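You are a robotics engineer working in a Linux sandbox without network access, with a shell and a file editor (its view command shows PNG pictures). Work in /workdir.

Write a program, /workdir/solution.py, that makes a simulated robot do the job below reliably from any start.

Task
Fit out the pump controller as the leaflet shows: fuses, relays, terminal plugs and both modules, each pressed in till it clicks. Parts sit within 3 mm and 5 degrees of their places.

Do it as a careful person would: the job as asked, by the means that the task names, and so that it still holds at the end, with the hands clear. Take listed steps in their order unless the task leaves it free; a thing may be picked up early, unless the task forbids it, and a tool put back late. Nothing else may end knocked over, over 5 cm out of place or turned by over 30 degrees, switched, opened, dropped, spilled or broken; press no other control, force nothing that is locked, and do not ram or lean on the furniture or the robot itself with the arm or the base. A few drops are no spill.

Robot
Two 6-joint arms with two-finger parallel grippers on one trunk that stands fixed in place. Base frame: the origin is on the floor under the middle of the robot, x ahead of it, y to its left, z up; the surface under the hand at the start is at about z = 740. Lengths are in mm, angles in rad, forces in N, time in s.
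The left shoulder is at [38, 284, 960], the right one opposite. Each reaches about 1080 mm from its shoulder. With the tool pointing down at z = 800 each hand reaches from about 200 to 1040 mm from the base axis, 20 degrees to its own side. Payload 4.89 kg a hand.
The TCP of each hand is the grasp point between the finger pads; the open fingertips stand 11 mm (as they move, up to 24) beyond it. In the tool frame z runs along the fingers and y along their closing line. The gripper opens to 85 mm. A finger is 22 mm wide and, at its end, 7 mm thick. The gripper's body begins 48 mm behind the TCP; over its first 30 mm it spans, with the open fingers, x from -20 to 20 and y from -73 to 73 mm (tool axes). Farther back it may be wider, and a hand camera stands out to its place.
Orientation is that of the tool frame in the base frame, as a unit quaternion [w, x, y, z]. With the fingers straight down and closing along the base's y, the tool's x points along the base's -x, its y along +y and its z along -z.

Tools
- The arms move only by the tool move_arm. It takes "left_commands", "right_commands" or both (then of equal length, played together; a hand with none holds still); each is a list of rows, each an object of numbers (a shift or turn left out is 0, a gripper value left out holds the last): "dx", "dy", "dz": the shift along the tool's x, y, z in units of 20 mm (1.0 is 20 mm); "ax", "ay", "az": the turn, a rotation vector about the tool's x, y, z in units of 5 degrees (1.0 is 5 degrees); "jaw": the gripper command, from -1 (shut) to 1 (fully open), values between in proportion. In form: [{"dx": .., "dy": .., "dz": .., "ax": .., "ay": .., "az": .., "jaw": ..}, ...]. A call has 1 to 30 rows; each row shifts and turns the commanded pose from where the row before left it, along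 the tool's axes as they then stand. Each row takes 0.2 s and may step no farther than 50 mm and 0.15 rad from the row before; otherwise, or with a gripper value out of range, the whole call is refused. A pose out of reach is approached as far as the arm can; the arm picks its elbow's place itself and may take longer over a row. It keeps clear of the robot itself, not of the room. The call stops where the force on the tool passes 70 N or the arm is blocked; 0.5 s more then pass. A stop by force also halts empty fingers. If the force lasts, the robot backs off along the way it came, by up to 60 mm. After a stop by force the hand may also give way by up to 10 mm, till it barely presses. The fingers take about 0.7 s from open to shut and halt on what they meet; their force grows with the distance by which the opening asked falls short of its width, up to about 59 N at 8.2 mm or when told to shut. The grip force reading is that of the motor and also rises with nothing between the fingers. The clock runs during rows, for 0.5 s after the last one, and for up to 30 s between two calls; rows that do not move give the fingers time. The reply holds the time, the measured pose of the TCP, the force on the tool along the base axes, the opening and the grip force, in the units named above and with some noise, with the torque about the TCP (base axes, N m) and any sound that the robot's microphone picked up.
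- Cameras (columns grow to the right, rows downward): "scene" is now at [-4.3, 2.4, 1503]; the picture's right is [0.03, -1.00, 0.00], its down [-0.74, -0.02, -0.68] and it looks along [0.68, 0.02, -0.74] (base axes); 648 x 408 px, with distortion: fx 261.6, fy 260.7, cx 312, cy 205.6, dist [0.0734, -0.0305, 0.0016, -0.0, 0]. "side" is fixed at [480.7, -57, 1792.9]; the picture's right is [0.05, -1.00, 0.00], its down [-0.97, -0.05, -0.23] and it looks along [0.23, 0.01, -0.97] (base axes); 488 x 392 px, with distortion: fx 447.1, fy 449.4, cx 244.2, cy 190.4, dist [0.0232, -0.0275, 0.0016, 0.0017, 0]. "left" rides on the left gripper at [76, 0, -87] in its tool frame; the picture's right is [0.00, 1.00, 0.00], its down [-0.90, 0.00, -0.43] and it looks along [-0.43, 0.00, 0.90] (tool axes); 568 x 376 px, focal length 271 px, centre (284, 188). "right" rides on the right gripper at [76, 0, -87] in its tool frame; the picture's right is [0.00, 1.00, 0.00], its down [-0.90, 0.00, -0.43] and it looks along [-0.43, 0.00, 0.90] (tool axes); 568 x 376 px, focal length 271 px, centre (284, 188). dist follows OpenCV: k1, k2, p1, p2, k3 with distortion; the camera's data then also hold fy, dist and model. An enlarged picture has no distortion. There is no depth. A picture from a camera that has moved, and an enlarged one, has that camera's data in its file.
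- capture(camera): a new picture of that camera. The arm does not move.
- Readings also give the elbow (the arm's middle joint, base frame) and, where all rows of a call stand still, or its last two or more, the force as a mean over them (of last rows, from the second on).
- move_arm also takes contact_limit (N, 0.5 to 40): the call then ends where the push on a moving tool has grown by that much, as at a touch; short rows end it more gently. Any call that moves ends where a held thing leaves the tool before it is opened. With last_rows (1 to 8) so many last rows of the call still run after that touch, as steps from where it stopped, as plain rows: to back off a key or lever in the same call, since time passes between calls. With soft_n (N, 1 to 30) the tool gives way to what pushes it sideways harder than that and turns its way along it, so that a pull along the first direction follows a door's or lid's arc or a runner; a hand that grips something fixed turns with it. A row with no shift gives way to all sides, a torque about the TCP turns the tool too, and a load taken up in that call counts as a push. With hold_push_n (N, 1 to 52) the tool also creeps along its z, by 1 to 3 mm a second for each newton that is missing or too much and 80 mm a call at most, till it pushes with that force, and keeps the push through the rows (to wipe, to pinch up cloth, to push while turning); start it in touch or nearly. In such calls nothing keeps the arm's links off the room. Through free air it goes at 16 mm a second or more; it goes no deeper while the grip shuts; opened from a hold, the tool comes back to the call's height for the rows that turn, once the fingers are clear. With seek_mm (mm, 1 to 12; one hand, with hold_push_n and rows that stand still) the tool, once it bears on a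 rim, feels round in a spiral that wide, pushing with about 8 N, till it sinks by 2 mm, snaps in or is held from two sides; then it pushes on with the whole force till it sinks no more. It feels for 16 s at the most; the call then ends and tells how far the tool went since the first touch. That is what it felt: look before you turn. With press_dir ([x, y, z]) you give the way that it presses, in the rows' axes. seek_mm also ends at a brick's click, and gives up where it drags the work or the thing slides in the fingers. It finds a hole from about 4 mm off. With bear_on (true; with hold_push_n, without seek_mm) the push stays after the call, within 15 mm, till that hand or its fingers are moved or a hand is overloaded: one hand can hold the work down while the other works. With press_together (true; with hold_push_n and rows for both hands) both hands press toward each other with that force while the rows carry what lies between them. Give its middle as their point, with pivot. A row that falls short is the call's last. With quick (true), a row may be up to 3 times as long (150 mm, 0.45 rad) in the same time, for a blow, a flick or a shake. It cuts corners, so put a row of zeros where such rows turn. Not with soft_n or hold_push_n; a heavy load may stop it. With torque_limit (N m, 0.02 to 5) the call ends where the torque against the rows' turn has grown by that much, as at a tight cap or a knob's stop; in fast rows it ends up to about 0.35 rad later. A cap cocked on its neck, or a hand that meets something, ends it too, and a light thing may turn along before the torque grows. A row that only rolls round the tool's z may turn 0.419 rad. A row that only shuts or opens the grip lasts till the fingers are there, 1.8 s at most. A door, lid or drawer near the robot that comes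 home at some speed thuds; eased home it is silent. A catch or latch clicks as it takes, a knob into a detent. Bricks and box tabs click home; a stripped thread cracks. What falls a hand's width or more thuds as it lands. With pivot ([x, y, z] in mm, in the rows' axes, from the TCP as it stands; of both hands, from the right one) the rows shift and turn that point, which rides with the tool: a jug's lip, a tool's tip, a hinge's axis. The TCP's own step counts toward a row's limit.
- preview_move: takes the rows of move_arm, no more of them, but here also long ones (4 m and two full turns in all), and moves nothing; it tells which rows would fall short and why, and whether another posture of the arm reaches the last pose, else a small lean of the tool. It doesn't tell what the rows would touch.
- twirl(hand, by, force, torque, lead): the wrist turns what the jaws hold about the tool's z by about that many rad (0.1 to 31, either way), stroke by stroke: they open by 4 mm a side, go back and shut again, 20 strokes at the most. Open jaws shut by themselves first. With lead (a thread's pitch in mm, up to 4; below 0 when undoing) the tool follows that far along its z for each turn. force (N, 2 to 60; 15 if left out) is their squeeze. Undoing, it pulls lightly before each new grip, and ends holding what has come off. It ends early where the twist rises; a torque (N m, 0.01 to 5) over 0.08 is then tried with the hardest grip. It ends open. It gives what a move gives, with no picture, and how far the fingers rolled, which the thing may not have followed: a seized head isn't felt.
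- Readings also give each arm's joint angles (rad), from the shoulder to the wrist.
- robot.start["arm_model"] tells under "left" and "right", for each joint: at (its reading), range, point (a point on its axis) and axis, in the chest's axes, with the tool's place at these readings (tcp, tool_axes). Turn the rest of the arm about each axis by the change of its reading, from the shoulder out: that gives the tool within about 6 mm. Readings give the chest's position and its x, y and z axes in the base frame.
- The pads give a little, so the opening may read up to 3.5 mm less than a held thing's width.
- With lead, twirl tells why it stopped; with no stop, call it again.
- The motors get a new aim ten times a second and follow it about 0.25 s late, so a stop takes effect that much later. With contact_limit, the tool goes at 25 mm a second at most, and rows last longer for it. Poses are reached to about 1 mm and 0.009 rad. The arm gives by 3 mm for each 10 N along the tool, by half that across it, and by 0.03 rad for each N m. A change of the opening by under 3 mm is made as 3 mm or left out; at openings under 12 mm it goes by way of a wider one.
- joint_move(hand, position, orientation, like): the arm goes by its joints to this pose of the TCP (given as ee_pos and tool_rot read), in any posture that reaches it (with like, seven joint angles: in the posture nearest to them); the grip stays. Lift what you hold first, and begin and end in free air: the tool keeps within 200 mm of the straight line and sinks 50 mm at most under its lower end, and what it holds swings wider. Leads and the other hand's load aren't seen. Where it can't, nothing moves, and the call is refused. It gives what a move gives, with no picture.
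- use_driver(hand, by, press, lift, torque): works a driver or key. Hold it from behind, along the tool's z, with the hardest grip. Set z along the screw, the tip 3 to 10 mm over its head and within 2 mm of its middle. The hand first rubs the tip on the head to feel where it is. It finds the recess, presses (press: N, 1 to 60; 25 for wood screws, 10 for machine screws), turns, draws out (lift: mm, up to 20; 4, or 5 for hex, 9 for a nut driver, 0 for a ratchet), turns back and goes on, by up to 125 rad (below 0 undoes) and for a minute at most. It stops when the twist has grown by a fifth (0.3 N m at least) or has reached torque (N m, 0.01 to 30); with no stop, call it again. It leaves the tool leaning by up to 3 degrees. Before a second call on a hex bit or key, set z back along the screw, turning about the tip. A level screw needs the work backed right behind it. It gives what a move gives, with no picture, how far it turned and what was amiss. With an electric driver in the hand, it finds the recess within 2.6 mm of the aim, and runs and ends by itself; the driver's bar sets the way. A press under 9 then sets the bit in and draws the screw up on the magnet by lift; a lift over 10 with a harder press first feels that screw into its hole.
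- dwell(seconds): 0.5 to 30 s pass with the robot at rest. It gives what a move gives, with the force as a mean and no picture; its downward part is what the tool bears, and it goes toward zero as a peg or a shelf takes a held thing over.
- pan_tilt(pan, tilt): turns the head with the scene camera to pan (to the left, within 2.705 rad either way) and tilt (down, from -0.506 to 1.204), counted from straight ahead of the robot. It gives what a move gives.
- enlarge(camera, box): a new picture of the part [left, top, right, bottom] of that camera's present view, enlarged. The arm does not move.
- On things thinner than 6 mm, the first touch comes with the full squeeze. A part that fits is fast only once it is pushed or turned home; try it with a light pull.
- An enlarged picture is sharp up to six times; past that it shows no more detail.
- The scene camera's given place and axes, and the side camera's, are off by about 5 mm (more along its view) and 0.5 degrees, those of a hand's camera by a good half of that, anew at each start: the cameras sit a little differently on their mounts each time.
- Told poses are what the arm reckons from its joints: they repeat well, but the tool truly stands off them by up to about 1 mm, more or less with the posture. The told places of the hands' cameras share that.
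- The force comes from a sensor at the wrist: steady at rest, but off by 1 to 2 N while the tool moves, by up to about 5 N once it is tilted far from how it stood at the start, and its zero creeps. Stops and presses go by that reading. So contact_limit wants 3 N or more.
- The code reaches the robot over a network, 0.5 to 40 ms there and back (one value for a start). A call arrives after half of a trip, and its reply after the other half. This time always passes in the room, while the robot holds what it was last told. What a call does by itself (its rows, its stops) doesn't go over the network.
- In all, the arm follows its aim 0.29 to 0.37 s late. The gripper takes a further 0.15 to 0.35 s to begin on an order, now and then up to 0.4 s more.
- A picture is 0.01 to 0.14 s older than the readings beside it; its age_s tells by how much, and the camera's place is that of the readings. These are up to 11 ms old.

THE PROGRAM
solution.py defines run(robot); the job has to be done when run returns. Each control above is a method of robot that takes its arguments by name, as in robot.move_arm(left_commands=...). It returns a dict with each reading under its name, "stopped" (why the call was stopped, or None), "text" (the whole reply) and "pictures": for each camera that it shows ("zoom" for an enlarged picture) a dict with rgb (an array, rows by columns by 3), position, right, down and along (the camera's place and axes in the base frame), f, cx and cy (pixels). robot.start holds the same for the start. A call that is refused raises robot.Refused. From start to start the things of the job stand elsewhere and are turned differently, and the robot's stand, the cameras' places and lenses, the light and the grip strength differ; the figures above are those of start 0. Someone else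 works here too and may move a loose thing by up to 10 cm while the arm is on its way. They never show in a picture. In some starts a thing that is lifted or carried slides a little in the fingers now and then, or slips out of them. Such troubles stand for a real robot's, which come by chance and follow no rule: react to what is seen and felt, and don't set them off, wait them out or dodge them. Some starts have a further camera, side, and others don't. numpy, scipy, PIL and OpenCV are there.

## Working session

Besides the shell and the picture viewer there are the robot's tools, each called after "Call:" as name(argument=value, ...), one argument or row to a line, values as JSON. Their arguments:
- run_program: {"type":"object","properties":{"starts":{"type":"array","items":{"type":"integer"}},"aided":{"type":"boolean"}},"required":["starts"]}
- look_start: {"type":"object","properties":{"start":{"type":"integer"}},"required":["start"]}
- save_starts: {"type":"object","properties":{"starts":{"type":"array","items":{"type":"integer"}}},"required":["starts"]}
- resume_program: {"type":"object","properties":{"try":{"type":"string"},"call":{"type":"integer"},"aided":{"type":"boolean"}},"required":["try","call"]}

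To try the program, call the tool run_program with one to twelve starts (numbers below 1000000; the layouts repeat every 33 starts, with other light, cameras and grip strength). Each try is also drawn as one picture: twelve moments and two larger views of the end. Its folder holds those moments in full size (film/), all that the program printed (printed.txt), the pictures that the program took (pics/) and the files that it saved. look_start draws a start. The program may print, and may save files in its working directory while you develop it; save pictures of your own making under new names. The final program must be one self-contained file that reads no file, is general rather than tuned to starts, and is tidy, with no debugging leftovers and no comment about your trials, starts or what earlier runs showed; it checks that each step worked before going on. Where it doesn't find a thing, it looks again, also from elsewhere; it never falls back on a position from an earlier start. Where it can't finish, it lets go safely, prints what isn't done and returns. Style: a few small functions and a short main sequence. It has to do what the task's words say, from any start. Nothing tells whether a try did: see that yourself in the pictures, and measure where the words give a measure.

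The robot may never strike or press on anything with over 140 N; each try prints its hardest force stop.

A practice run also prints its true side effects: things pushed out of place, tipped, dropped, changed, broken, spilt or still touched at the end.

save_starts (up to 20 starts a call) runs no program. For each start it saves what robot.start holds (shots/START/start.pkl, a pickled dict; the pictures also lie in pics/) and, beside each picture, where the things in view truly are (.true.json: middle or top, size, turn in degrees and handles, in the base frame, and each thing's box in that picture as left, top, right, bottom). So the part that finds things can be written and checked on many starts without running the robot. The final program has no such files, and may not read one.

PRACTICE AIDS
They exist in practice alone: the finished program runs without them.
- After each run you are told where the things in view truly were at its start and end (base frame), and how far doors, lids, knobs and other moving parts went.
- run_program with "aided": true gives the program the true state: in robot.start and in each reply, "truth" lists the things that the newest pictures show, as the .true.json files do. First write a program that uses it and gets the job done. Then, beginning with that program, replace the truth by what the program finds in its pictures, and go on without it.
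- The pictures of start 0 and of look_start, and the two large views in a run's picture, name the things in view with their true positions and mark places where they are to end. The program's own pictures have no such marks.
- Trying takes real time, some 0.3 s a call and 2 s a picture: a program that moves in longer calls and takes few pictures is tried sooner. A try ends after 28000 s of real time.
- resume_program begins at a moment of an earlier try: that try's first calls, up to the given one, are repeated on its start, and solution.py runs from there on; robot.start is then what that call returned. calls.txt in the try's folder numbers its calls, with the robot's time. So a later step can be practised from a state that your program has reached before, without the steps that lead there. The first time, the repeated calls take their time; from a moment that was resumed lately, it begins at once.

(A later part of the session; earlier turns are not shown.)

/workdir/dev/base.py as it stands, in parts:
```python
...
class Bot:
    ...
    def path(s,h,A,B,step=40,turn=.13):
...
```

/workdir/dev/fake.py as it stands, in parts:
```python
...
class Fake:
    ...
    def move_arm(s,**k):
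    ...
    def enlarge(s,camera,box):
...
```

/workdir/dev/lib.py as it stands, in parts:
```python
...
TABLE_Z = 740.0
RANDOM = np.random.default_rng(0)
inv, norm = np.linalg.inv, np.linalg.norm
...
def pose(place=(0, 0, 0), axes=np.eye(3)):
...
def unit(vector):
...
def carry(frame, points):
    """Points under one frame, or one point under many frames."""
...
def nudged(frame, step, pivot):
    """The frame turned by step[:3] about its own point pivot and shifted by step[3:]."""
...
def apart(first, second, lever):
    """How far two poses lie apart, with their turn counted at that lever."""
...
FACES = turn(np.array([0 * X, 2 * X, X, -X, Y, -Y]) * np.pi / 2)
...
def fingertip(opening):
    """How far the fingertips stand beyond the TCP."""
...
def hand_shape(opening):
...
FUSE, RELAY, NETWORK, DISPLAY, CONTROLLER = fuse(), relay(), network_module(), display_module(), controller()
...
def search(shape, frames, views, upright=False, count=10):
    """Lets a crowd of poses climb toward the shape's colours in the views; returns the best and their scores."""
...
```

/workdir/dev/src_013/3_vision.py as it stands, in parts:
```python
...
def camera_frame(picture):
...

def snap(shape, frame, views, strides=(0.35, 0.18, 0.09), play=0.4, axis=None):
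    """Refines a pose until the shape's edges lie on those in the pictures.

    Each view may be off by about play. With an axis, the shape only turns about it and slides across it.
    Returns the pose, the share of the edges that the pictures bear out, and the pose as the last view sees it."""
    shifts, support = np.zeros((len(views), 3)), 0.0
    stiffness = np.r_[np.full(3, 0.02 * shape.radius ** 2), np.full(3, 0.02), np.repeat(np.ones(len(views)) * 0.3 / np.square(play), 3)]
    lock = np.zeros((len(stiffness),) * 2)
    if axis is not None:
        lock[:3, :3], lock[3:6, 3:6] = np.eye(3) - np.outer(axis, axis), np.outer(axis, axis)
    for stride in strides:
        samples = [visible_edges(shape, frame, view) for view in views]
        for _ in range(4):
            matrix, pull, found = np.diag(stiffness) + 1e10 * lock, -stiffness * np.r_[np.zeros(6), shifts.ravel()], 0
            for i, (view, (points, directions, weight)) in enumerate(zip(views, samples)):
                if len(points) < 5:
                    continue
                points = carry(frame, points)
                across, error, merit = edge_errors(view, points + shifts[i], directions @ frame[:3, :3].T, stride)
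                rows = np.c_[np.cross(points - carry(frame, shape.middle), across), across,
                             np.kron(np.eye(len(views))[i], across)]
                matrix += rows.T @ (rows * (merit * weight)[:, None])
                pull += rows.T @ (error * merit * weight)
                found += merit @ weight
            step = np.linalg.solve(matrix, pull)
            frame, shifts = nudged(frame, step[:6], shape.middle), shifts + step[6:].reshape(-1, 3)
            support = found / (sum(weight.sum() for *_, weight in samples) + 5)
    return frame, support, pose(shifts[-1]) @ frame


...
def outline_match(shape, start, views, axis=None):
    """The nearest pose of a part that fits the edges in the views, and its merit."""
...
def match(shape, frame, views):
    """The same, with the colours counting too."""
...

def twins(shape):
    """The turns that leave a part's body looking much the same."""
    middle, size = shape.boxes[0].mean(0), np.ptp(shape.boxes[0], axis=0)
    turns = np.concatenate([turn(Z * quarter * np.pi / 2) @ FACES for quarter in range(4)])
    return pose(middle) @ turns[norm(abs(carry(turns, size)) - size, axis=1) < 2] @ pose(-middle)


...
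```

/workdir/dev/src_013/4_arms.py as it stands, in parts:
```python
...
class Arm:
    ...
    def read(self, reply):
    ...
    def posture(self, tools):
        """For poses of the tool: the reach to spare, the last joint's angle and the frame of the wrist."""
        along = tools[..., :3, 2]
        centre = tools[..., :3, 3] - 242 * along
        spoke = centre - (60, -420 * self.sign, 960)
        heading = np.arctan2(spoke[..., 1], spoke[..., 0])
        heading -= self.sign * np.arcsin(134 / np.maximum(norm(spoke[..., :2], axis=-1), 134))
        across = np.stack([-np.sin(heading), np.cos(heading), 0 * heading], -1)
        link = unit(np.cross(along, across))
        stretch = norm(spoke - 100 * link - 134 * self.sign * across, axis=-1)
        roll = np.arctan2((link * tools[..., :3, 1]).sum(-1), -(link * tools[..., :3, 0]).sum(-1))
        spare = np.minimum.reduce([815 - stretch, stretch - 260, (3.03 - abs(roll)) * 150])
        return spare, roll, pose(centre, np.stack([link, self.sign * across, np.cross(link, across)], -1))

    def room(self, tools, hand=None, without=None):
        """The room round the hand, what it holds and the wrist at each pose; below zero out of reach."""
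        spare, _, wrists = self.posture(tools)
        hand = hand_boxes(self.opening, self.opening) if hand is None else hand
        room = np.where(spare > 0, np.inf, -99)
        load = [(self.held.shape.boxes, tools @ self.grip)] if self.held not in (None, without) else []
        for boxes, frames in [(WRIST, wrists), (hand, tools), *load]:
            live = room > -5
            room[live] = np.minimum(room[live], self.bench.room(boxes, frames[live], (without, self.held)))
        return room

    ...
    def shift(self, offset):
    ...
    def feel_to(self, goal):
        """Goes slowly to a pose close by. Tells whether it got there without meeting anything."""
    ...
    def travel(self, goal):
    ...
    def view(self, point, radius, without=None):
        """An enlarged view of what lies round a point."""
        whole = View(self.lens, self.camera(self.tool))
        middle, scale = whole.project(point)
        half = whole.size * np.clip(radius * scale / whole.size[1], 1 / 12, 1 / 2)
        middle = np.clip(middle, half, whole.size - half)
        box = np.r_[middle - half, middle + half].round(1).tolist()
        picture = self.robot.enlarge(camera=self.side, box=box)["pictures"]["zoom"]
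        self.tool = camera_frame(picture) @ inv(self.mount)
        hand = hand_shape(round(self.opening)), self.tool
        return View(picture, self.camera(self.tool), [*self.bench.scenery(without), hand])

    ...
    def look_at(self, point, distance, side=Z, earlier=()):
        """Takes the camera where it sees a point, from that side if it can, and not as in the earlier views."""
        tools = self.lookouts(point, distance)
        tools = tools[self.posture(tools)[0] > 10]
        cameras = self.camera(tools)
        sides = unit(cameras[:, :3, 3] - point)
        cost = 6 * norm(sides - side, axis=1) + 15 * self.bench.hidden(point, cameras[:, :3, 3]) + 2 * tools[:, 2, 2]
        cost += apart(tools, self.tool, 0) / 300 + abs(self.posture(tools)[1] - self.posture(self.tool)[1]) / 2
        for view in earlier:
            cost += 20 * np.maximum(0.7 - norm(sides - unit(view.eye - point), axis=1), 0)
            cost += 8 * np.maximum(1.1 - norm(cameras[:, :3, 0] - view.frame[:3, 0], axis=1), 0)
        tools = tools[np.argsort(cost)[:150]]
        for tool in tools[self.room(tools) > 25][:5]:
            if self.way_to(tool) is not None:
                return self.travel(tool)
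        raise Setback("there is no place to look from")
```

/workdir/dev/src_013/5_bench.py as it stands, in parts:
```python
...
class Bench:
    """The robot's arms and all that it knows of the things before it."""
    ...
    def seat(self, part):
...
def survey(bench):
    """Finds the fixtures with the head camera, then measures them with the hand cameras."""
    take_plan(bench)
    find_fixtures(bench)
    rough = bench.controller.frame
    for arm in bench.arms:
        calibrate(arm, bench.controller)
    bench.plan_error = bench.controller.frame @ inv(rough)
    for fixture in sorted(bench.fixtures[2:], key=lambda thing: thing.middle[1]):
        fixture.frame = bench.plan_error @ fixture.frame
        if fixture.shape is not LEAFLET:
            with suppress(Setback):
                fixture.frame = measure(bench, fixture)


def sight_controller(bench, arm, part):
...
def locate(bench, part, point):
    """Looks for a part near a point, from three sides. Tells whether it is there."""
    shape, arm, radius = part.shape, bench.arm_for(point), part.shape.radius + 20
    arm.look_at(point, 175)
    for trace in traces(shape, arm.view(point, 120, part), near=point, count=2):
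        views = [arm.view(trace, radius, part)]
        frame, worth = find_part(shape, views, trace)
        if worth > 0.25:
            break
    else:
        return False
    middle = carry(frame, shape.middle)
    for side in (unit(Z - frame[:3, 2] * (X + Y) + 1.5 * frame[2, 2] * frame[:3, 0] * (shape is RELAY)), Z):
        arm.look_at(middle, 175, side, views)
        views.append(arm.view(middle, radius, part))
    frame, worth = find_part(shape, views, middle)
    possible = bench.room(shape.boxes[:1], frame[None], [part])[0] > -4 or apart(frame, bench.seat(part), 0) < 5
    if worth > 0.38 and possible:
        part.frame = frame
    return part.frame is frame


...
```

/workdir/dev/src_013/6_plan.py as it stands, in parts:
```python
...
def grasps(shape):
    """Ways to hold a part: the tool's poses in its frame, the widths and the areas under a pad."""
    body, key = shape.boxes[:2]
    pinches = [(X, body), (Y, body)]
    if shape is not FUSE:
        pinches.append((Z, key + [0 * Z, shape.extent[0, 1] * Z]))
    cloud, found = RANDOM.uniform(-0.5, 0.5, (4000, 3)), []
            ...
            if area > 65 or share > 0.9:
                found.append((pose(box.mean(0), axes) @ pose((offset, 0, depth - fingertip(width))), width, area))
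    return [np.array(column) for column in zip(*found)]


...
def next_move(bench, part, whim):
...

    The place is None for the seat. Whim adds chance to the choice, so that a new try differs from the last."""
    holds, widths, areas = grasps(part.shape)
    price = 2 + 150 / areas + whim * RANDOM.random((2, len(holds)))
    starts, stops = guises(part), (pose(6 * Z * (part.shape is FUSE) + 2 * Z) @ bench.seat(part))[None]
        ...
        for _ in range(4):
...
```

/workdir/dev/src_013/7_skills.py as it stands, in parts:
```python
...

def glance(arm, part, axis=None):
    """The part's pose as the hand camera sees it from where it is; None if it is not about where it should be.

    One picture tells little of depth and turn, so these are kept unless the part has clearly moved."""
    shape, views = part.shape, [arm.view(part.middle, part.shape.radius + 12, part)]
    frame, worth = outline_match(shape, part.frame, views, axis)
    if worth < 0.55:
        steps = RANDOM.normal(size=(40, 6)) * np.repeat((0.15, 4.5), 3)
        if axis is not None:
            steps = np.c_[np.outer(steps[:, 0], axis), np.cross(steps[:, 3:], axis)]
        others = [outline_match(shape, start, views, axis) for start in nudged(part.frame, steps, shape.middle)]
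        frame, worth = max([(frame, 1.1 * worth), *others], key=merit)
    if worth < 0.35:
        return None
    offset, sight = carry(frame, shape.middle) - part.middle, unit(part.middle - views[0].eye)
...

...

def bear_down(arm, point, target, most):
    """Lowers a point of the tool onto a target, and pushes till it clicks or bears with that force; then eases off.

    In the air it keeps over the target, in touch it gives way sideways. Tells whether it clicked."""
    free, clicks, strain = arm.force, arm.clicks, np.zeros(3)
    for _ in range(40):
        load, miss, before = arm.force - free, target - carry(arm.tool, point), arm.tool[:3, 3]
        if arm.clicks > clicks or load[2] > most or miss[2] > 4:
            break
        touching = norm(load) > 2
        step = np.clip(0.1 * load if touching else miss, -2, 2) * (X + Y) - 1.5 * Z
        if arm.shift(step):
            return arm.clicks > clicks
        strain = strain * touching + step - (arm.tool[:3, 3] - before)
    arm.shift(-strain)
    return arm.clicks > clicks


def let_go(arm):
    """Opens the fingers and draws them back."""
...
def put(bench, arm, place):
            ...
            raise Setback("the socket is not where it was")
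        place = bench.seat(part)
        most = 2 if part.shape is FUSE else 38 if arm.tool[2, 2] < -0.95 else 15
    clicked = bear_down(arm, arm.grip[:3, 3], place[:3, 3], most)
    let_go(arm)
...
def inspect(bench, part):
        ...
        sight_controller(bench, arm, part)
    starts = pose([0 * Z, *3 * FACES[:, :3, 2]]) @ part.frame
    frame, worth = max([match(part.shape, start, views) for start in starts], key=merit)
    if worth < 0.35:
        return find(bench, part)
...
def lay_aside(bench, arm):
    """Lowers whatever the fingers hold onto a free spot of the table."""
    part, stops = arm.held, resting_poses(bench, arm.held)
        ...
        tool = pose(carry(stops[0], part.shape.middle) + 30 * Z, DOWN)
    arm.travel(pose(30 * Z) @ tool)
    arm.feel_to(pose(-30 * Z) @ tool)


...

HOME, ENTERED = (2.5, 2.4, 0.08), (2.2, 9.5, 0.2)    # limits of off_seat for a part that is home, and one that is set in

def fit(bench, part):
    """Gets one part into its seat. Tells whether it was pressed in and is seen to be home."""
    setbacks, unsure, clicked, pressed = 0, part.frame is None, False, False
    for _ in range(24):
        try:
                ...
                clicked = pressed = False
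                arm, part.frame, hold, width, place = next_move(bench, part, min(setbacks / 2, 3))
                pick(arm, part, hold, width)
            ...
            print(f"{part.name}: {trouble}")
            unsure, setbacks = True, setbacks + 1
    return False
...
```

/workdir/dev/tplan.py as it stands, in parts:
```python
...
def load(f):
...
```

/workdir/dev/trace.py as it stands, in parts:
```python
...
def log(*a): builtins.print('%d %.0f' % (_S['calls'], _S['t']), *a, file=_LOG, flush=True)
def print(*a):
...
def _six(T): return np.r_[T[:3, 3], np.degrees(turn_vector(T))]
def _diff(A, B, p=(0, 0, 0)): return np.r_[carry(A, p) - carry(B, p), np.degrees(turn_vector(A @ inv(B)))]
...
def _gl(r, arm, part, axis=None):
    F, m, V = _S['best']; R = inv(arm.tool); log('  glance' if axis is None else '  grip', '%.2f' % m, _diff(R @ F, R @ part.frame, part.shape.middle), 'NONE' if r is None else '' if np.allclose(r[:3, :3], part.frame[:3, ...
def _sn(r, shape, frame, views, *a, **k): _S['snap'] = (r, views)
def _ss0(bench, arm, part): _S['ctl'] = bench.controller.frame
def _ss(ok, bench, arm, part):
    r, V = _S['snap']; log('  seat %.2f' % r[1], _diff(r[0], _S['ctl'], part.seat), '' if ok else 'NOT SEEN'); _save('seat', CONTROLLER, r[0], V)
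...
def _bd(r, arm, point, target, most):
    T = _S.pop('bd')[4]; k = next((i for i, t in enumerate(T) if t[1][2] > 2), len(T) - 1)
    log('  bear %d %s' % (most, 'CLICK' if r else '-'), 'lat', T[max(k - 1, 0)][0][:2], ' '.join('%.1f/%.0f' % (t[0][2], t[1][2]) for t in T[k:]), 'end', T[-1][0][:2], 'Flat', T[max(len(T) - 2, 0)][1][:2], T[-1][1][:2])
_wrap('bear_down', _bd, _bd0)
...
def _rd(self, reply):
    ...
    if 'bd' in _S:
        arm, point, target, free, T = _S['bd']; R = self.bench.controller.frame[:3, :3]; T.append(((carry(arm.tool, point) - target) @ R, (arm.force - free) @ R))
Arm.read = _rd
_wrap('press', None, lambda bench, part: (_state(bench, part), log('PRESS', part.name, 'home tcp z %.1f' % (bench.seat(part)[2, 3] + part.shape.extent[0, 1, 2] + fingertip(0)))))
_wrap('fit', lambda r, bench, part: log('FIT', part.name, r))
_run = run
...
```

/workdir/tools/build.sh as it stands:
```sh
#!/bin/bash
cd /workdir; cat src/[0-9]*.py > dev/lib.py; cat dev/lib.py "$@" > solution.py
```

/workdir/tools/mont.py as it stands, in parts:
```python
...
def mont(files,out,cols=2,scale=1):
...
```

View /tmp/m.png

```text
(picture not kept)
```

```bash
cd /workdir && cat > tools/pic.sh <<'E'
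#!/bin/bash
# pic.sh cols scale  RUN from to pattern [RUN from to pattern ...] -> /tmp/m.png
cd /workdir; c=$1; s=$2; shift 2; F=""
while [ $# -ge 4 ]; do F="$F $(ls runs/$1/dbg/* | awk -F/ -v a=$2 -v b=$3 '{n=substr($NF,1,4)+0} n>=a && n<=b' | grep -E "$4")"; shift 4; done
python3 tools/mont.py /tmp/m.png $c $s $F
E
chmod +x tools/pic.sh; tools/pic.sh 3 0.8 013_start2 222 247 'grip|insp|0247_find[01]'; python3 -c "
import pickle; s=pickle.load(open('shots/0/start.pkl','rb')); m=s['arm_model']
for h in ('left','right'):
    j=m[h]['joints'] if 'joints' in m[h] else m[h]; print([x['range'] for x in j])"; for r in 1 2 3 5 21; do grep -A40 "PLAN.*\] cpu" runs/013_start$r/log.txt | awk '/PLAN/{p=$0; st=($0 !~ /seat/)} /inspect/{if(st){print p, $0; st=0}}' ; done | python3 -c "
import sys,re,numpy as np
for l in sys.stdin:
    d=np.array(re.search(r'inspect \S+ \[(.*?)\]',l)[1].split(),float)
    if np.abs(d).max()>3: print(re.sub(r'\[.*?\]','',l.split('cpu')[0]),d)"
```

```text
1695 2574 PLAN display module right w 56  10 > -45   [-0.3  0.9 -0.6 -4.4  0.3  0.1]
872 1328 PLAN blue plug left w 38  45 > -45   [ -0.8 -28.9  -3.5  90.8  -0.4  -0.1]
906 1384 PLAN blue plug left w 38  46 > -45   [  0.3 -30.2  -3.5  90.5  -0.5  -0.6]
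942 1441 PLAN blue plug left w 38  45 > -45   [ -1.2 -29.7  -3.7  89.7  -0.9  -0.1]
975 1495 PLAN blue plug left w 38  45 > -45   [ -1.  -29.1  -3.6  90.2  -0.9  -1.2]
1008 1549 PLAN blue plug left w 38  45 > -45   [ -0.7 -28.8  -3.4  90.2  -0.4  -0.6]
1044 1608 PLAN blue plug left w 38  45 > -45   [ -0.6 -29.9  -3.4  90.2  -0.4  -0.3]
652 979 PLAN orange plug right w 30  46 > -45   [ -1.1 -27.7  -3.6  89.3  -0.2  -0.1]
594 881 PLAN orange plug right w 30  45 > -45   [ 23.4 -23.8  -5.3  63.6  63.9  -0.2]
629 944 PLAN orange plug right w 30  45 > -45   [ 21.1 -21.4  -4.   64.1  63.7  -0.1]Traceback (most recent call last):
  File "<string>", line 4, in <module>
    j=m[h]['joints'] if 'joints' in m[h] else m[h]; print([x['range'] for x in j])
                                                           ~^^^^^^^^^
TypeError: string indices must be integers, not 'str'
```

View /tmp/m.png

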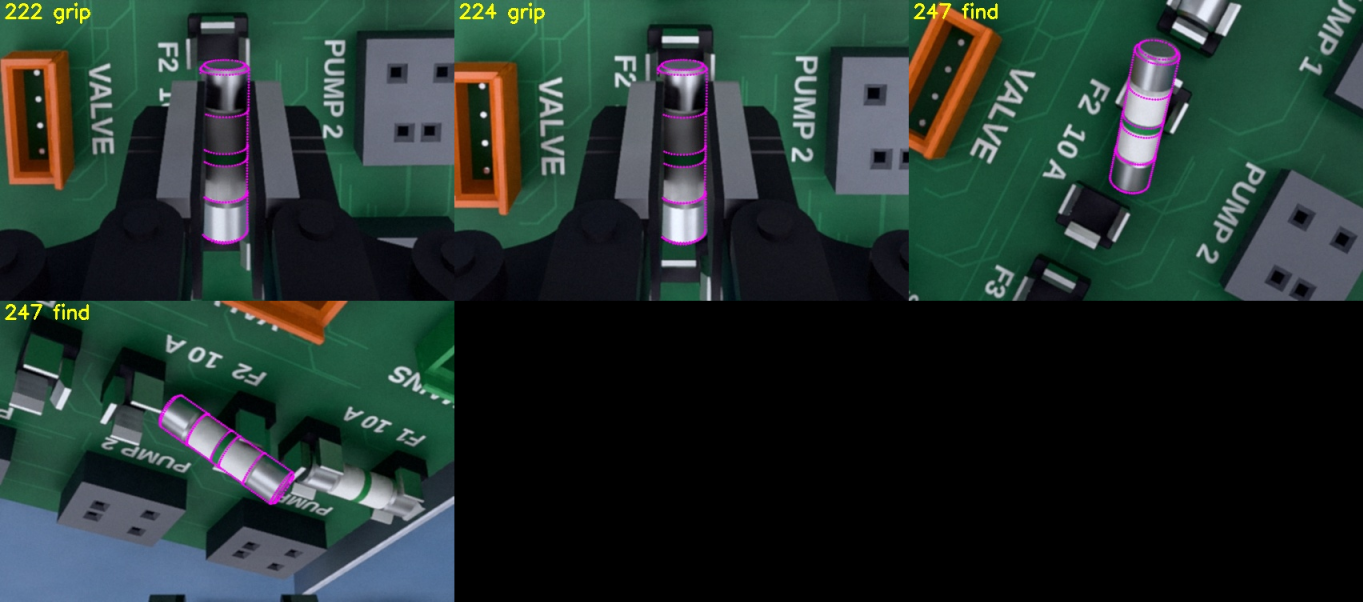

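```bash
cd /workdir && sed -n 228,236p runs/013_start2/calls.txt | cut -c1-150; python3 -c "
import pickle; s=pickle.load(open('shots/0/start.pkl','rb')); m=s['arm_model']['left']; print(m.keys()); print(m.get('range'))"
cat > dev/e7.py <<'E'
def run(robot):
    ims=[]
    def pic(): ims.append(robot.enlarge(camera='right',box=[194,60,374,180])['pictures']['zoom']['rgb'])
    def mv(rows):
        r=robot.move_arm(right_commands=rows); print(r['right_ee_pos'],r['right_contact_force'],r['right_opening'])
    pic(); mv([{'jaw':17.9/42.5-1},{'dx':0}]); pic()
    for d in (3,5,10,17): mv([{'dz':-d/40}]*2); pic()
    cv2.imwrite('seq.png',np.vstack([np.hstack(ims[:3]),np.hstack(ims[3:])])[:,:,::-1])
E
tools/build.sh dev/e7.py
```

```text
228 390.3 s move_arm
229 391.3 s move_arm
230 392.3 s move_arm
231 393.4 s move_arm
232 394.4 s move_arm
233 395.8 s move_arm
234 398.2 s move_arm
235 400.1 s move_arm
236 400.1 s enlarge
dict_keys(['at', 'range', 'point', 'axis', 'slides', 'tcp', 'tool_axes'])
[[-2.96706, 2.96706], [-1.65806, 1.95477], [0.0, 0.0], [0.03491, 2.86234], [-1.15192, 4.76475], [-2.96706, 2.96706], [-3.05433, 3.05433]]
```

Call:
resume_program(
  try="013_start2",
  call=232,
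  aided=true,
)

```text
start 2: the program ran to its end; ended at 400 s after 11 calls; force stops 0; side effects: none; picture: runs/015_start2/film.png
truly, at the start (base frame, mm): pump controller middle [665.0, 9.0, 762.0], turned 152.0 degrees; pump relay middle [828.0, 338.0, 761.0], turned 71.0 degrees; pump fuse middle [746.0, 280.0, 755.0], turned -25.0 degrees; pump relay middle [921.0, 177.0, 751.0], turned 161.0 degrees; pump fuse middle [594.0, 298.0, 745.0], turned -59.0 degrees; pump relay middle [691.0, 338.0, 761.0], turned 168.0 degrees; pump fuse middle [937.0, 91.0, 745.0], turned -96.0 degrees; terminal plug middle [677.0, -290.0, 748.0], turned -32.0 degrees; terminal plug middle [801.0, -421.0, 748.0], turned 5.0 degrees; terminal plug middle [942.0, -225.0, 748.0], turned -112.0 degrees; network module middle [811.0, -226.0, 759.0], turned -103.0 degrees; display module middle [918.0, -337.0, 757.0], turned -101.0 degrees; parts board middle [810.0, -282.0, 751.0], turned -91.0 degrees; parts board middle [739.0, 306.0, 751.0], turned -55.0 degrees
truly, at the end (base frame, mm): pump controller middle [665.0, 9.0, 762.0], turned 152.0 degrees; pump relay middle [828.0, 338.0, 761.0], turned 71.0 degrees; pump fuse middle [746.0, 280.0, 755.0], turned -25.0 degrees; pump relay middle [921.0, 177.0, 751.0], turned 161.0 degrees; pump fuse middle [734.0, -23.0, 769.0], turned 168.0 degrees; pump relay middle [691.0, 338.0, 761.0], turned 168.0 degrees; pump fuse middle [773.0, -44.0, 767.0], turned 152.0 degrees; terminal plug middle [677.0, -290.0, 748.0], turned -32.0 degrees; terminal plug middle [801.0, -421.0, 748.0], turned 5.0 degrees; terminal plug middle [942.0, -225.0, 748.0], turned -112.0 degrees; network module middle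 [811.0, -226.0, 759.0], turned -103.0 degrees; display module middle [918.0, -337.0, 757.0], turned -101.0 degrees; parts board middle [810.0, -282.0, 751.0], turned -91.0 degrees; parts board middle [739.0, 306.0, 751.0], turned -55.0 degrees; leaflet middle [1107.0, -14.0, 873.0], turned -93.0 degrees; stock carton middle [780.0, 530.0, 770.0], turned -87.0 degrees
[725.2, -20.7, 796.3] [-0.3, -0.5, 1.1] 18.5
[724.1, -20.7, 799.2] [0.4, -0.6, 0.9] 18.5
[722.9, -19.9, 804.5] [-0.1, -0.3, 0.8] 18.5
[721.0, -18.9, 813.6] [0.1, -0.5, 0.6] 18.5
[717.0, -17.0, 830.1] [0.4, -0.4, 0.4] 18.5
```

```bash
cd /workdir && python3 tools/mont.py /tmp/m.png 1 0.8 runs/015_start2/seq.png
```

```text
(no output)
```

View /tmp/m.png

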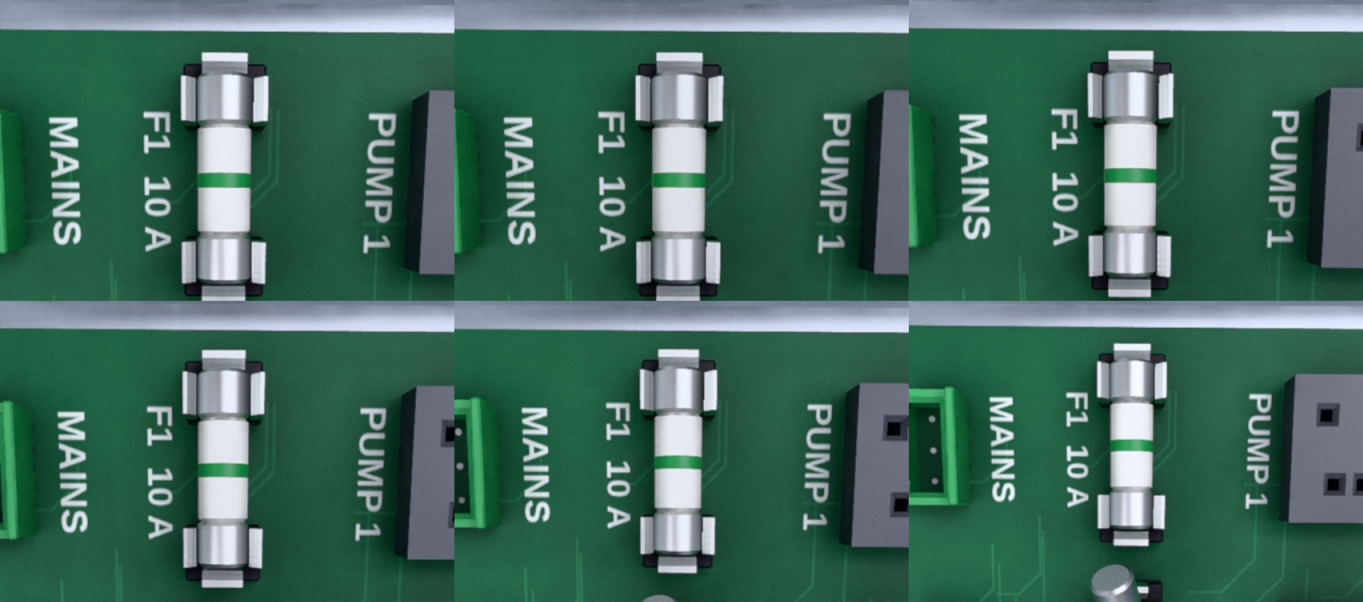

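```bash
cd /workdir && sed -i 's/\[194,60,374,180\]/[179,165,389,305]/' dev/e7.py && tools/build.sh dev/e7.py
```

```text
(no output)
```

Call:
resume_program(
  try="013_start2",
  call=232,
)

```text
start 2: the program ran to its end; ended at 400 s after 11 calls; force stops 0; side effects: none; picture: runs/016_start2/film.png
truly, at the start (base frame, mm): pump controller middle [665.0, 9.0, 762.0], turned 152.0 degrees; pump relay middle [828.0, 338.0, 761.0], turned 71.0 degrees; pump fuse middle [746.0, 280.0, 755.0], turned -25.0 degrees; pump relay middle [921.0, 177.0, 751.0], turned 161.0 degrees; pump fuse middle [594.0, 298.0, 745.0], turned -59.0 degrees; pump relay middle [691.0, 338.0, 761.0], turned 168.0 degrees; pump fuse middle [937.0, 91.0, 745.0], turned -96.0 degrees; terminal plug middle [677.0, -290.0, 748.0], turned -32.0 degrees; terminal plug middle [801.0, -421.0, 748.0], turned 5.0 degrees; terminal plug middle [942.0, -225.0, 748.0], turned -112.0 degrees; network module middle [811.0, -226.0, 759.0], turned -103.0 degrees; display module middle [918.0, -337.0, 757.0], turned -101.0 degrees; parts board middle [810.0, -282.0, 751.0], turned -91.0 degrees; parts board middle [739.0, 306.0, 751.0], turned -55.0 degrees
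truly, at the end (base frame, mm): pump controller middle [665.0, 9.0, 762.0], turned 152.0 degrees; pump relay middle [828.0, 338.0, 761.0], turned 71.0 degrees; pump fuse middle [746.0, 280.0, 755.0], turned -25.0 degrees; pump relay middle [921.0, 177.0, 751.0], turned 161.0 degrees; pump fuse middle [734.0, -23.0, 769.0], turned 168.0 degrees; pump relay middle [691.0, 338.0, 761.0], turned 168.0 degrees; pump fuse middle [773.0, -44.0, 767.0], turned 152.0 degrees; terminal plug middle [677.0, -290.0, 748.0], turned -32.0 degrees; terminal plug middle [801.0, -421.0, 748.0], turned 5.0 degrees; terminal plug middle [942.0, -225.0, 748.0], turned -112.0 degrees; network module middle [811.0, -226.0, 759.0], turned -103.0 degrees; display module middle [918.0, -337.0, 757.0], turned -101.0 degrees; parts board middle [810.0, -282.0, 751.0], turned -91.0 degrees; parts board middle [739.0, 306.0, 751.0], turned -55.0 degrees; leaflet middle [1107.0, -14.0, 873.0], turned -93.0 degrees; stock carton middle [780.0, 530.0, 770.0], turned -87.0 degrees
[725.2, -20.7, 796.3] [-0.3, -0.5, 1.1] 18.5
[724.0, -20.8, 799.2] [-0.1, -0.6, 0.8] 18.5
[722.8, -19.8, 803.9] [0.0, -0.4, 0.9] 18.5
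[720.4, -18.8, 813.9] [0.0, -0.3, 0.5] 18.5
[716.1, -16.9, 829.5] [0.1, -0.3, 0.5] 18.5
```

```bash
cd /workdir && python3 tools/mont.py /tmp/m.png 1 0.8 runs/016_start2/seq.png
```

```text
(no output)
```

View /tmp/m.png

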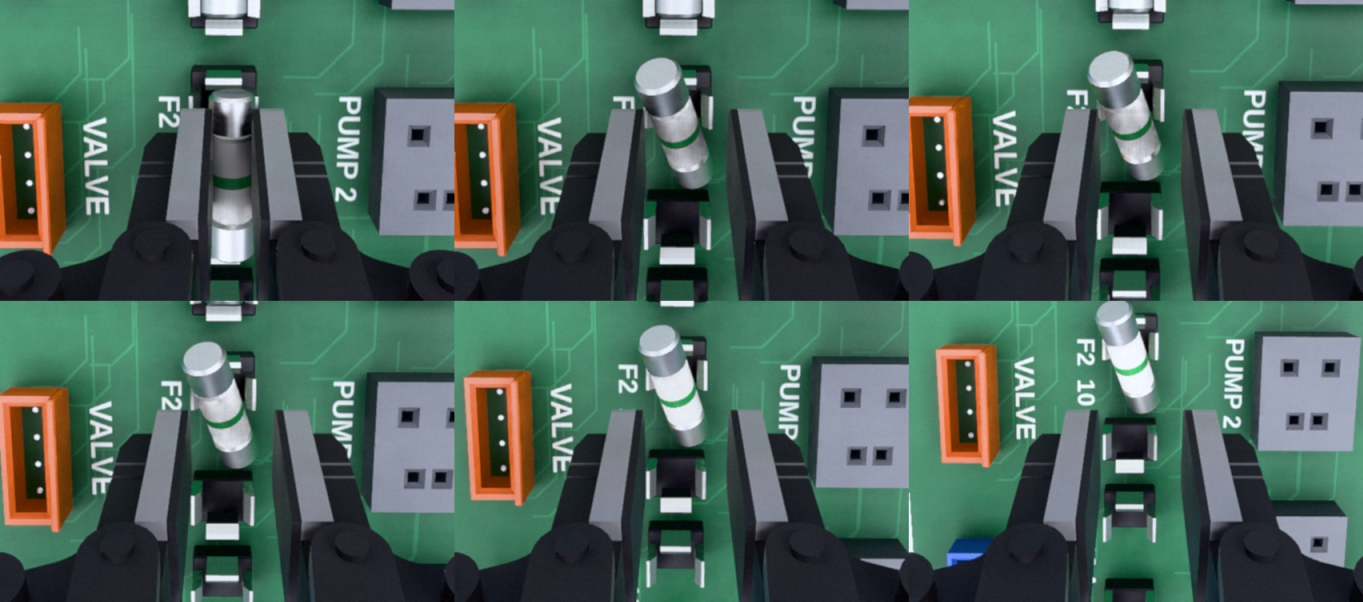

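```bash
cd /workdir && cat > dev/e7.py <<'E'
def run(robot):
    ims=[]
    def pic(): ims.append(robot.enlarge(camera='right',box=[179,165,389,305])['pictures']['zoom']['rgb'])
    def mv(rows):
        r=robot.move_arm(right_commands=rows); print(r['right_ee_pos'],r['right_contact_force'],r['right_torque'],'snap' in r['text']); return r
    r=mv([{'dx':0}]); w,*q=r['right_tool_rot']; R=Rotation.from_quat([*q,w]).as_matrix(); F0=np.array([-.3,-.5,1.])
    for i in range(10):
        L=np.array(r['right_contact_force'])-F0
        r=mv([dict(zip(('dx','dy','dz'),((0.1*L*(X+Y)-1.5*Z)@R/20).tolist())),{'dx':0}]); pic()
        if 'snap' in r['text']: break
    ims=[ims[i] for i in np.linspace(0,len(ims)-1,4).astype(int)]
    mv([{'dz':-.1}]); mv([{'jaw':17.9/42.5-1},{'dx':0}]); pic(); mv([{'dz':-.5}]*3); pic()
    cv2.imwrite('seq.png',np.vstack([np.hstack(ims[:3]),np.hstack(ims[3:])])[:,:,::-1])
E
tools/build.sh dev/e7.py
```

```text
(no output)
```

Call:
resume_program(
  try="013_start2",
  call=232,
)

```text
start 2: the program ran to its end; ended at 410 s after 26 calls; force stops 0; side effects: none; picture: runs/017_start2/film.png
truly, at the start (base frame, mm): pump controller middle [665.0, 9.0, 762.0], turned 152.0 degrees; pump relay middle [828.0, 338.0, 761.0], turned 71.0 degrees; pump fuse middle [746.0, 280.0, 755.0], turned -25.0 degrees; pump relay middle [921.0, 177.0, 751.0], turned 161.0 degrees; pump fuse middle [594.0, 298.0, 745.0], turned -59.0 degrees; pump relay middle [691.0, 338.0, 761.0], turned 168.0 degrees; pump fuse middle [937.0, 91.0, 745.0], turned -96.0 degrees; terminal plug middle [677.0, -290.0, 748.0], turned -32.0 degrees; terminal plug middle [801.0, -421.0, 748.0], turned 5.0 degrees; terminal plug middle [942.0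, -225.0, 748.0], turned -112.0 degrees; network module middle [811.0, -226.0, 759.0], turned -103.0 degrees; display module middle [918.0, -337.0, 757.0], turned -101.0 degrees; parts board middle [810.0, -282.0, 751.0], turned -91.0 degrees; parts board middle [739.0, 306.0, 751.0], turned -55.0 degrees
truly, at the end (base frame, mm): pump controller middle [665.0, 9.0, 762.0], turned 152.0 degrees; pump relay middle [828.0, 338.0, 761.0], turned 71.0 degrees; pump fuse middle [746.0, 280.0, 755.0], turned -25.0 degrees; pump relay middle [921.0, 177.0, 751.0], turned 161.0 degrees; pump fuse middle [725.0, -19.0, 771.0], turned 152.0 degrees; pump relay middle [691.0, 338.0, 761.0], turned 168.0 degrees; pump fuse middle [773.0, -45.0, 767.0], turned 152.0 degrees; terminal plug middle [677.0, -290.0, 748.0], turned -32.0 degrees; terminal plug middle [801.0, -421.0, 748.0], turned 5.0 degrees; terminal plug middle [942.0, -225.0, 748.0], turned -112.0 degrees; network module middle [811.0, -226.0, 759.0], turned -103.0 degrees; display module middle [918.0, -337.0, 757.0], turned -101.0 degrees; parts board middle [810.0, -282.0, 751.0], turned -91.0 degrees; parts board middle [739.0, 306.0, 751.0], turned -55.0 degrees; leaflet middle [1107.0, -14.0, 873.0], turned -93.0 degrees; stock carton middle [780.0, 530.0, 770.0], turned -87.0 degrees
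[725.2, -20.7, 796.3] [0.0, -0.3, 1.0] [0.05, 0.07, -0.02] False
[725.0, -20.5, 795.9] [-0.8, 0.1, 2.8] [0.06, 0.06, -0.01] False
[725.6, -19.1, 794.8] [2.0, 3.3, 3.2] [0.21, 0.0, -0.01] False
[725.6, -19.1, 794.4] [2.6, 4.8, 6.1] [0.19, 0.01, -0.03] False
[725.6, -19.1, 794.3] [-1.2, 1.1, 8.7] [0.12, 0.08, -0.04] False
[725.6, -19.1, 794.0] [-2.2, 0.7, 10.5] [0.1, 0.08, -0.04] False
[725.5, -19.1, 793.9] [0.7, 0.9, 12.8] [0.11, 0.08, -0.05] False
[725.6, -19.1, 793.9] [-3.7, -0.3, 16.9] [0.08, 0.07, -0.06] False
[725.5, -19.1, 793.8] [-1.2, -0.2, 18.6] [0.09, 0.0, -0.04] False
[725.4, -19.0, 793.8] [-2.4, -3.1, 22.5] [-0.01, 0.01, -0.05] False
[725.4, -18.8, 793.6] [-2.5, -0.9, 24.5] [0.0, -0.01, -0.05] False
[725.4, -18.8, 793.6] [-1.7, -0.6, 22.3] [0.01, -0.01, -0.06] False
[725.3, -18.8, 793.6] [-0.2, -0.4, 1.3] [0.07, 0.04, -0.01] False
[716.9, -15.9, 811.8] [0.2, -0.3, 0.7] [0.03, 0.07, -0.05] False
```

```bash
cd /workdir && python3 tools/mont.py /tmp/m.png 1 0.7 runs/017_start2/seq.png
```

```text
(no output)
```

View /tmp/m.png

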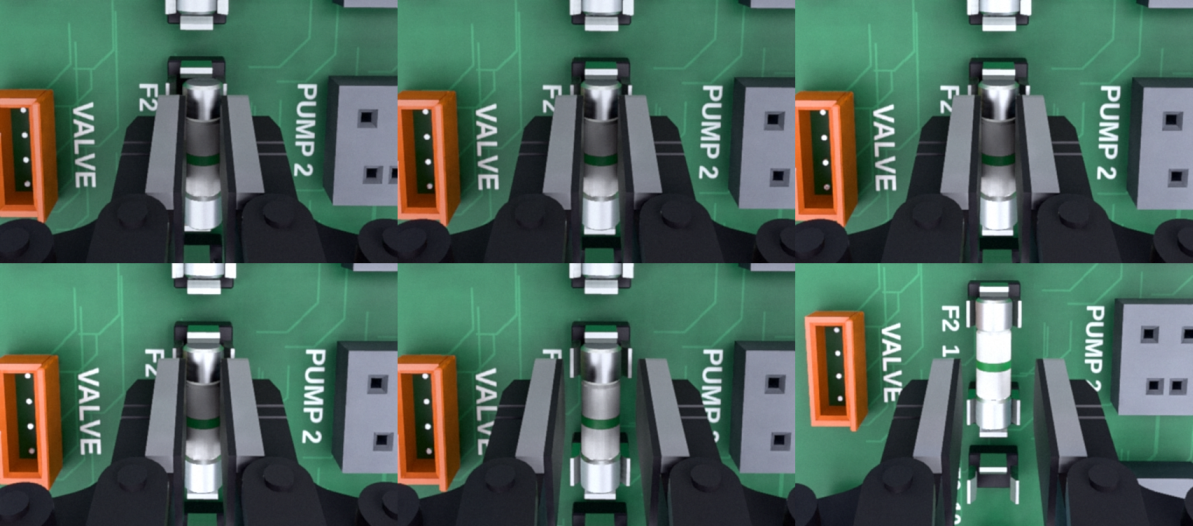

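```bash
cd /workdir && python3 - <<'E'
import sys,glob,json,pickle,numpy as np
sys.path.insert(0,'dev'); import lib as L; from fake import Fake
b=L.Bench(Fake(L,8)); f=sorted(glob.glob('runs/013_start8/pics/*.json'))[-1]; j=json.load(open(f)); print(f,list(j)[:9])
try:
    a=b.arms[1]; print(a.posture(L.camera_frame(j)@L.inv(a.mount))[:2])
except Exception as e: print(e)
def sub(p,*pairs):
    s=open(p).read()
    for a,b in zip(pairs[::2],pairs[1::2]):
        assert a in s,a; s=s.replace(a,b)
    open(p,'w').write(s)
open('tools/sub.py','w').write('''def sub(p,*pairs):
    s=open(p).read()
    for a,b in zip(pairs[::2],pairs[1::2]):
        assert a in s,a; s=s.replace(a,b)
    open(p,'w').write(s)
def fun(p,name,new):
    import re
    s=open(p).read(); m=re.search(r'^( *)def %s\\(.*?(?=\\n\\n\\1(?:def |@)|\\n\\n\\n|\\n*\\Z)'%name,s,re.S|re.M); assert m,name
    open(p,'w').write(s[:m.start()]+new.strip('\\n')+s[m.end():])
''')
sys.path.insert(0,'tools'); from sub import *
sub('src/3_vision.py','play=0.4, axis=None):','play=0.4, axis=None, turns=True):',
'the shape only turns about it and slides across it.','the shape only slides across it and, if it turns, turns about it.',
'np.eye(3) - np.outer(axis, axis), np.outer','np.eye(3) - turns * np.outer(axis, axis), np.outer',
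'''def twins(shape):''','''def jostled(shape, frame, count, axis=None):
    """A pose, and others near it; with an axis, such as only slide across it and turn about it."""
    steps = RANDOM.normal(size=(count, 6)) * np.repeat((0.2, 6), 3) * np.linspace(0, 1, count)[:, None] ** 0.5
    if axis is not None:
        steps = np.c_[np.outer(steps[:, 0], axis), np.cross(steps[:, 3:], axis)]
    return nudged(frame, steps, shape.middle)


def twins(shape):''')
sub('src/4_arms.py','(3.03 - abs(roll)) * 150','(3.04 - abs(roll)) * 45',
'room = np.where(spare > 0, np.inf, -99)','room = np.where(spare > min(0, self.posture(self.tool)[0] - 1), np.inf, -99)',
'hand_shape(round(self.opening))','hand_shape(round(self.opening) + 3)',
'self.posture(tools)[0] > 10]','self.posture(tools)[0] > 6]')
sub('src/5_bench.py','''    possible = bench.room(shape.boxes[:1], frame[None], [part])[0] > -4 or apart(frame, bench.seat(part), 0) < 5
    if worth > 0.38 and possible:
''','''    hollow = [part, bench.controller] if shape is FUSE else [part]
    if worth > 0.38 and bench.room(shape.boxes[:1], frame[None], hollow)[0] > -4:
''')
sub('src/6_plan.py','the widths and the areas under a pad.','the widths, and how unsure each hold is.',
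'depth - fingertip(width))), width, area))','depth - fingertip(width))), width,\n                              150 / area + abs(offset) / 10))',
'holds, widths, areas = grasps','holds, widths, risks = grasps','2 + 150 / areas + whim','2 + risks + whim')
S='src/7_skills.py'
fun(S,'glance','''
def glance(arm, part, axis=None):
    """The part's pose as the hand camera sees it from where it is; None if it is not about where it should be.

    One picture tells little of depth and turn, so these are kept unless another pose fits clearly better."""
    shape, views = part.shape, [arm.view(part.middle, part.shape.radius + 14, part)]
    sight = unit(part.middle - views[0].eye)
    kept, support, _ = snap(shape, part.frame, views, (0.3, 0.2, 0.12), 0.01, sight, turns=False)
    starts = jostled(shape, part.frame, 4 if support > 0.55 else 50, axis)
    moved, worth = max([outline_match(shape, start, views, axis) for start in starts], key=merit)
    if support > max(0.35, 0.88 * worth) and apart(kept, part.frame, 0) < 2.5:
        return kept
    return moved if worth > 0.35 else None
''')
fun(S,'bear_down','''
def bear_down(arm, point, target, most):
    """Lowers a point of the tool onto a target and pushes till it clicks or bears with that force; then eases off.

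    In the air it keeps over the target, in touch it gives way sideways. Tells whether it clicked."""
    free, clicks, strain = arm.force, arm.clicks, np.zeros(3)
    for count in range(1, 45):
        load, miss, before = arm.force - free, target - carry(arm.tool, point), arm.tool[:3, 3]
        if arm.clicks > clicks or load[2] > most or miss[2] > 4:
            break
        touching = norm(load) > 2
        step = np.clip(0.1 * load if touching else miss / min(count, 4), -5, 5) * (X + Y) - 1.5 * Z
        if arm.shift(step):
            return arm.clicks > clicks
        strain = strain * touching + step - (arm.tool[:3, 3] - before)
    if load[2] > 6:
        arm.shift(-strain * (1 - 3 / load[2]))
    return arm.clicks > clicks
''')
sub(S,'''        place = bench.seat(part)
        most = 2 if part.shape is FUSE else 38 if arm.tool[2, 2] < -0.95 else 15
''','''        place, most = bench.seat(part), 8 if part.shape is FUSE else 40
''','''    arm.travel(pose(30 * Z) @ tool)
    arm.feel_to(pose(-30 * Z) @ tool)
''','''    with suppress(Setback):
        arm.travel(pose(30 * Z) @ tool)
    arm.feel_to(pose((TABLE_Z - arm.tool[2, 3]) * Z) @ arm.tool)
''','''onto a free spot of the table."""''','''onto a free spot of the table or, failing that, where they are."""''',
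'''    setbacks, unsure, clicked, pressed = 0, part.frame is None, False, False
    for _ in range(24):''','''    unsure, clicked, pressed = part.frame is None, False, False
    for attempt in range(24):''','min(setbacks / 2, 3)','np.clip(attempt / 2 - 1, 0, 3)','unsure, setbacks = True, setbacks + 1','unsure = True',
'''    starts = pose([0 * Z, *3 * FACES[:, :3, 2]]) @ part.frame
    frame, worth = max([match(part.shape, start, views) for start in starts], key=merit)
    if worth < 0.35:''','''    frame, worth = max([match(part.shape, start, views) for start in jostled(part.shape, part.frame, 16)], key=merit)
    if worth < 0.55:''','(2.5, 2.4, 0.08)','(2.5, 2.8, 0.08)')
sub('dev/trace.py',"def _sn(r, shape, frame, views, *a, **k): _S['snap'] = (r, views)","""def _sn(r, shape, frame, views, *a, **k):
    _S['snap'] = (r, views)
    if 'turns' in k: _S['kept'] = r""",
"'%.2f' % m, _diff(R @ F, R @ part.frame, part.shape.middle), 'NONE'","'%.2f' % _S['kept'][1], _diff(R @ _S['kept'][0], R @ part.frame, part.shape.middle)[:3], '%.2f' % m, _diff(R @ F, R @ part.frame, part.shape.middle), 'NONE'",
"'grip', part.shape, F, V)","'grip', part.shape, F if r is None else r, V)",
"log('FIT', part.name, r))","log('FIT', part.name, r, _six(inv(bench.seat(part)) @ part.frame) if r else ''))",
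"(arm.force - free) @ R))","(arm.force - free) @ R, np.array(reply[arm.side + '_torque']) @ R, (arm.tool[:3, 3] - target) @ R))",
"'Flat', T[max(len(T) - 2, 0)][1][:2], T[-1][1][:2])","'Flat', T[max(len(T) - 2, 0)][1][:2], T[-1][1][:2], 'cop', *[np.cross(Z, t[2] * 1000 - T[0][2] * 1000 + np.cross(t[3], t[1]))[:2] / t[1][2] for t in T if t[1][2] > 12][:2])")
E
tools/build.sh dev/trace.py; cd /tmp && python3 -c "
import sys; sys.path.insert(0,'/workdir'); import solution"
```

```text
runs/013_start8/pics/297_zoom.json ['position', 'right', 'down', 'along', 'f', 'cx', 'cy', 'age_s']
(np.float64(10.562873614327394), np.float64(-2.9595808425711505))
```

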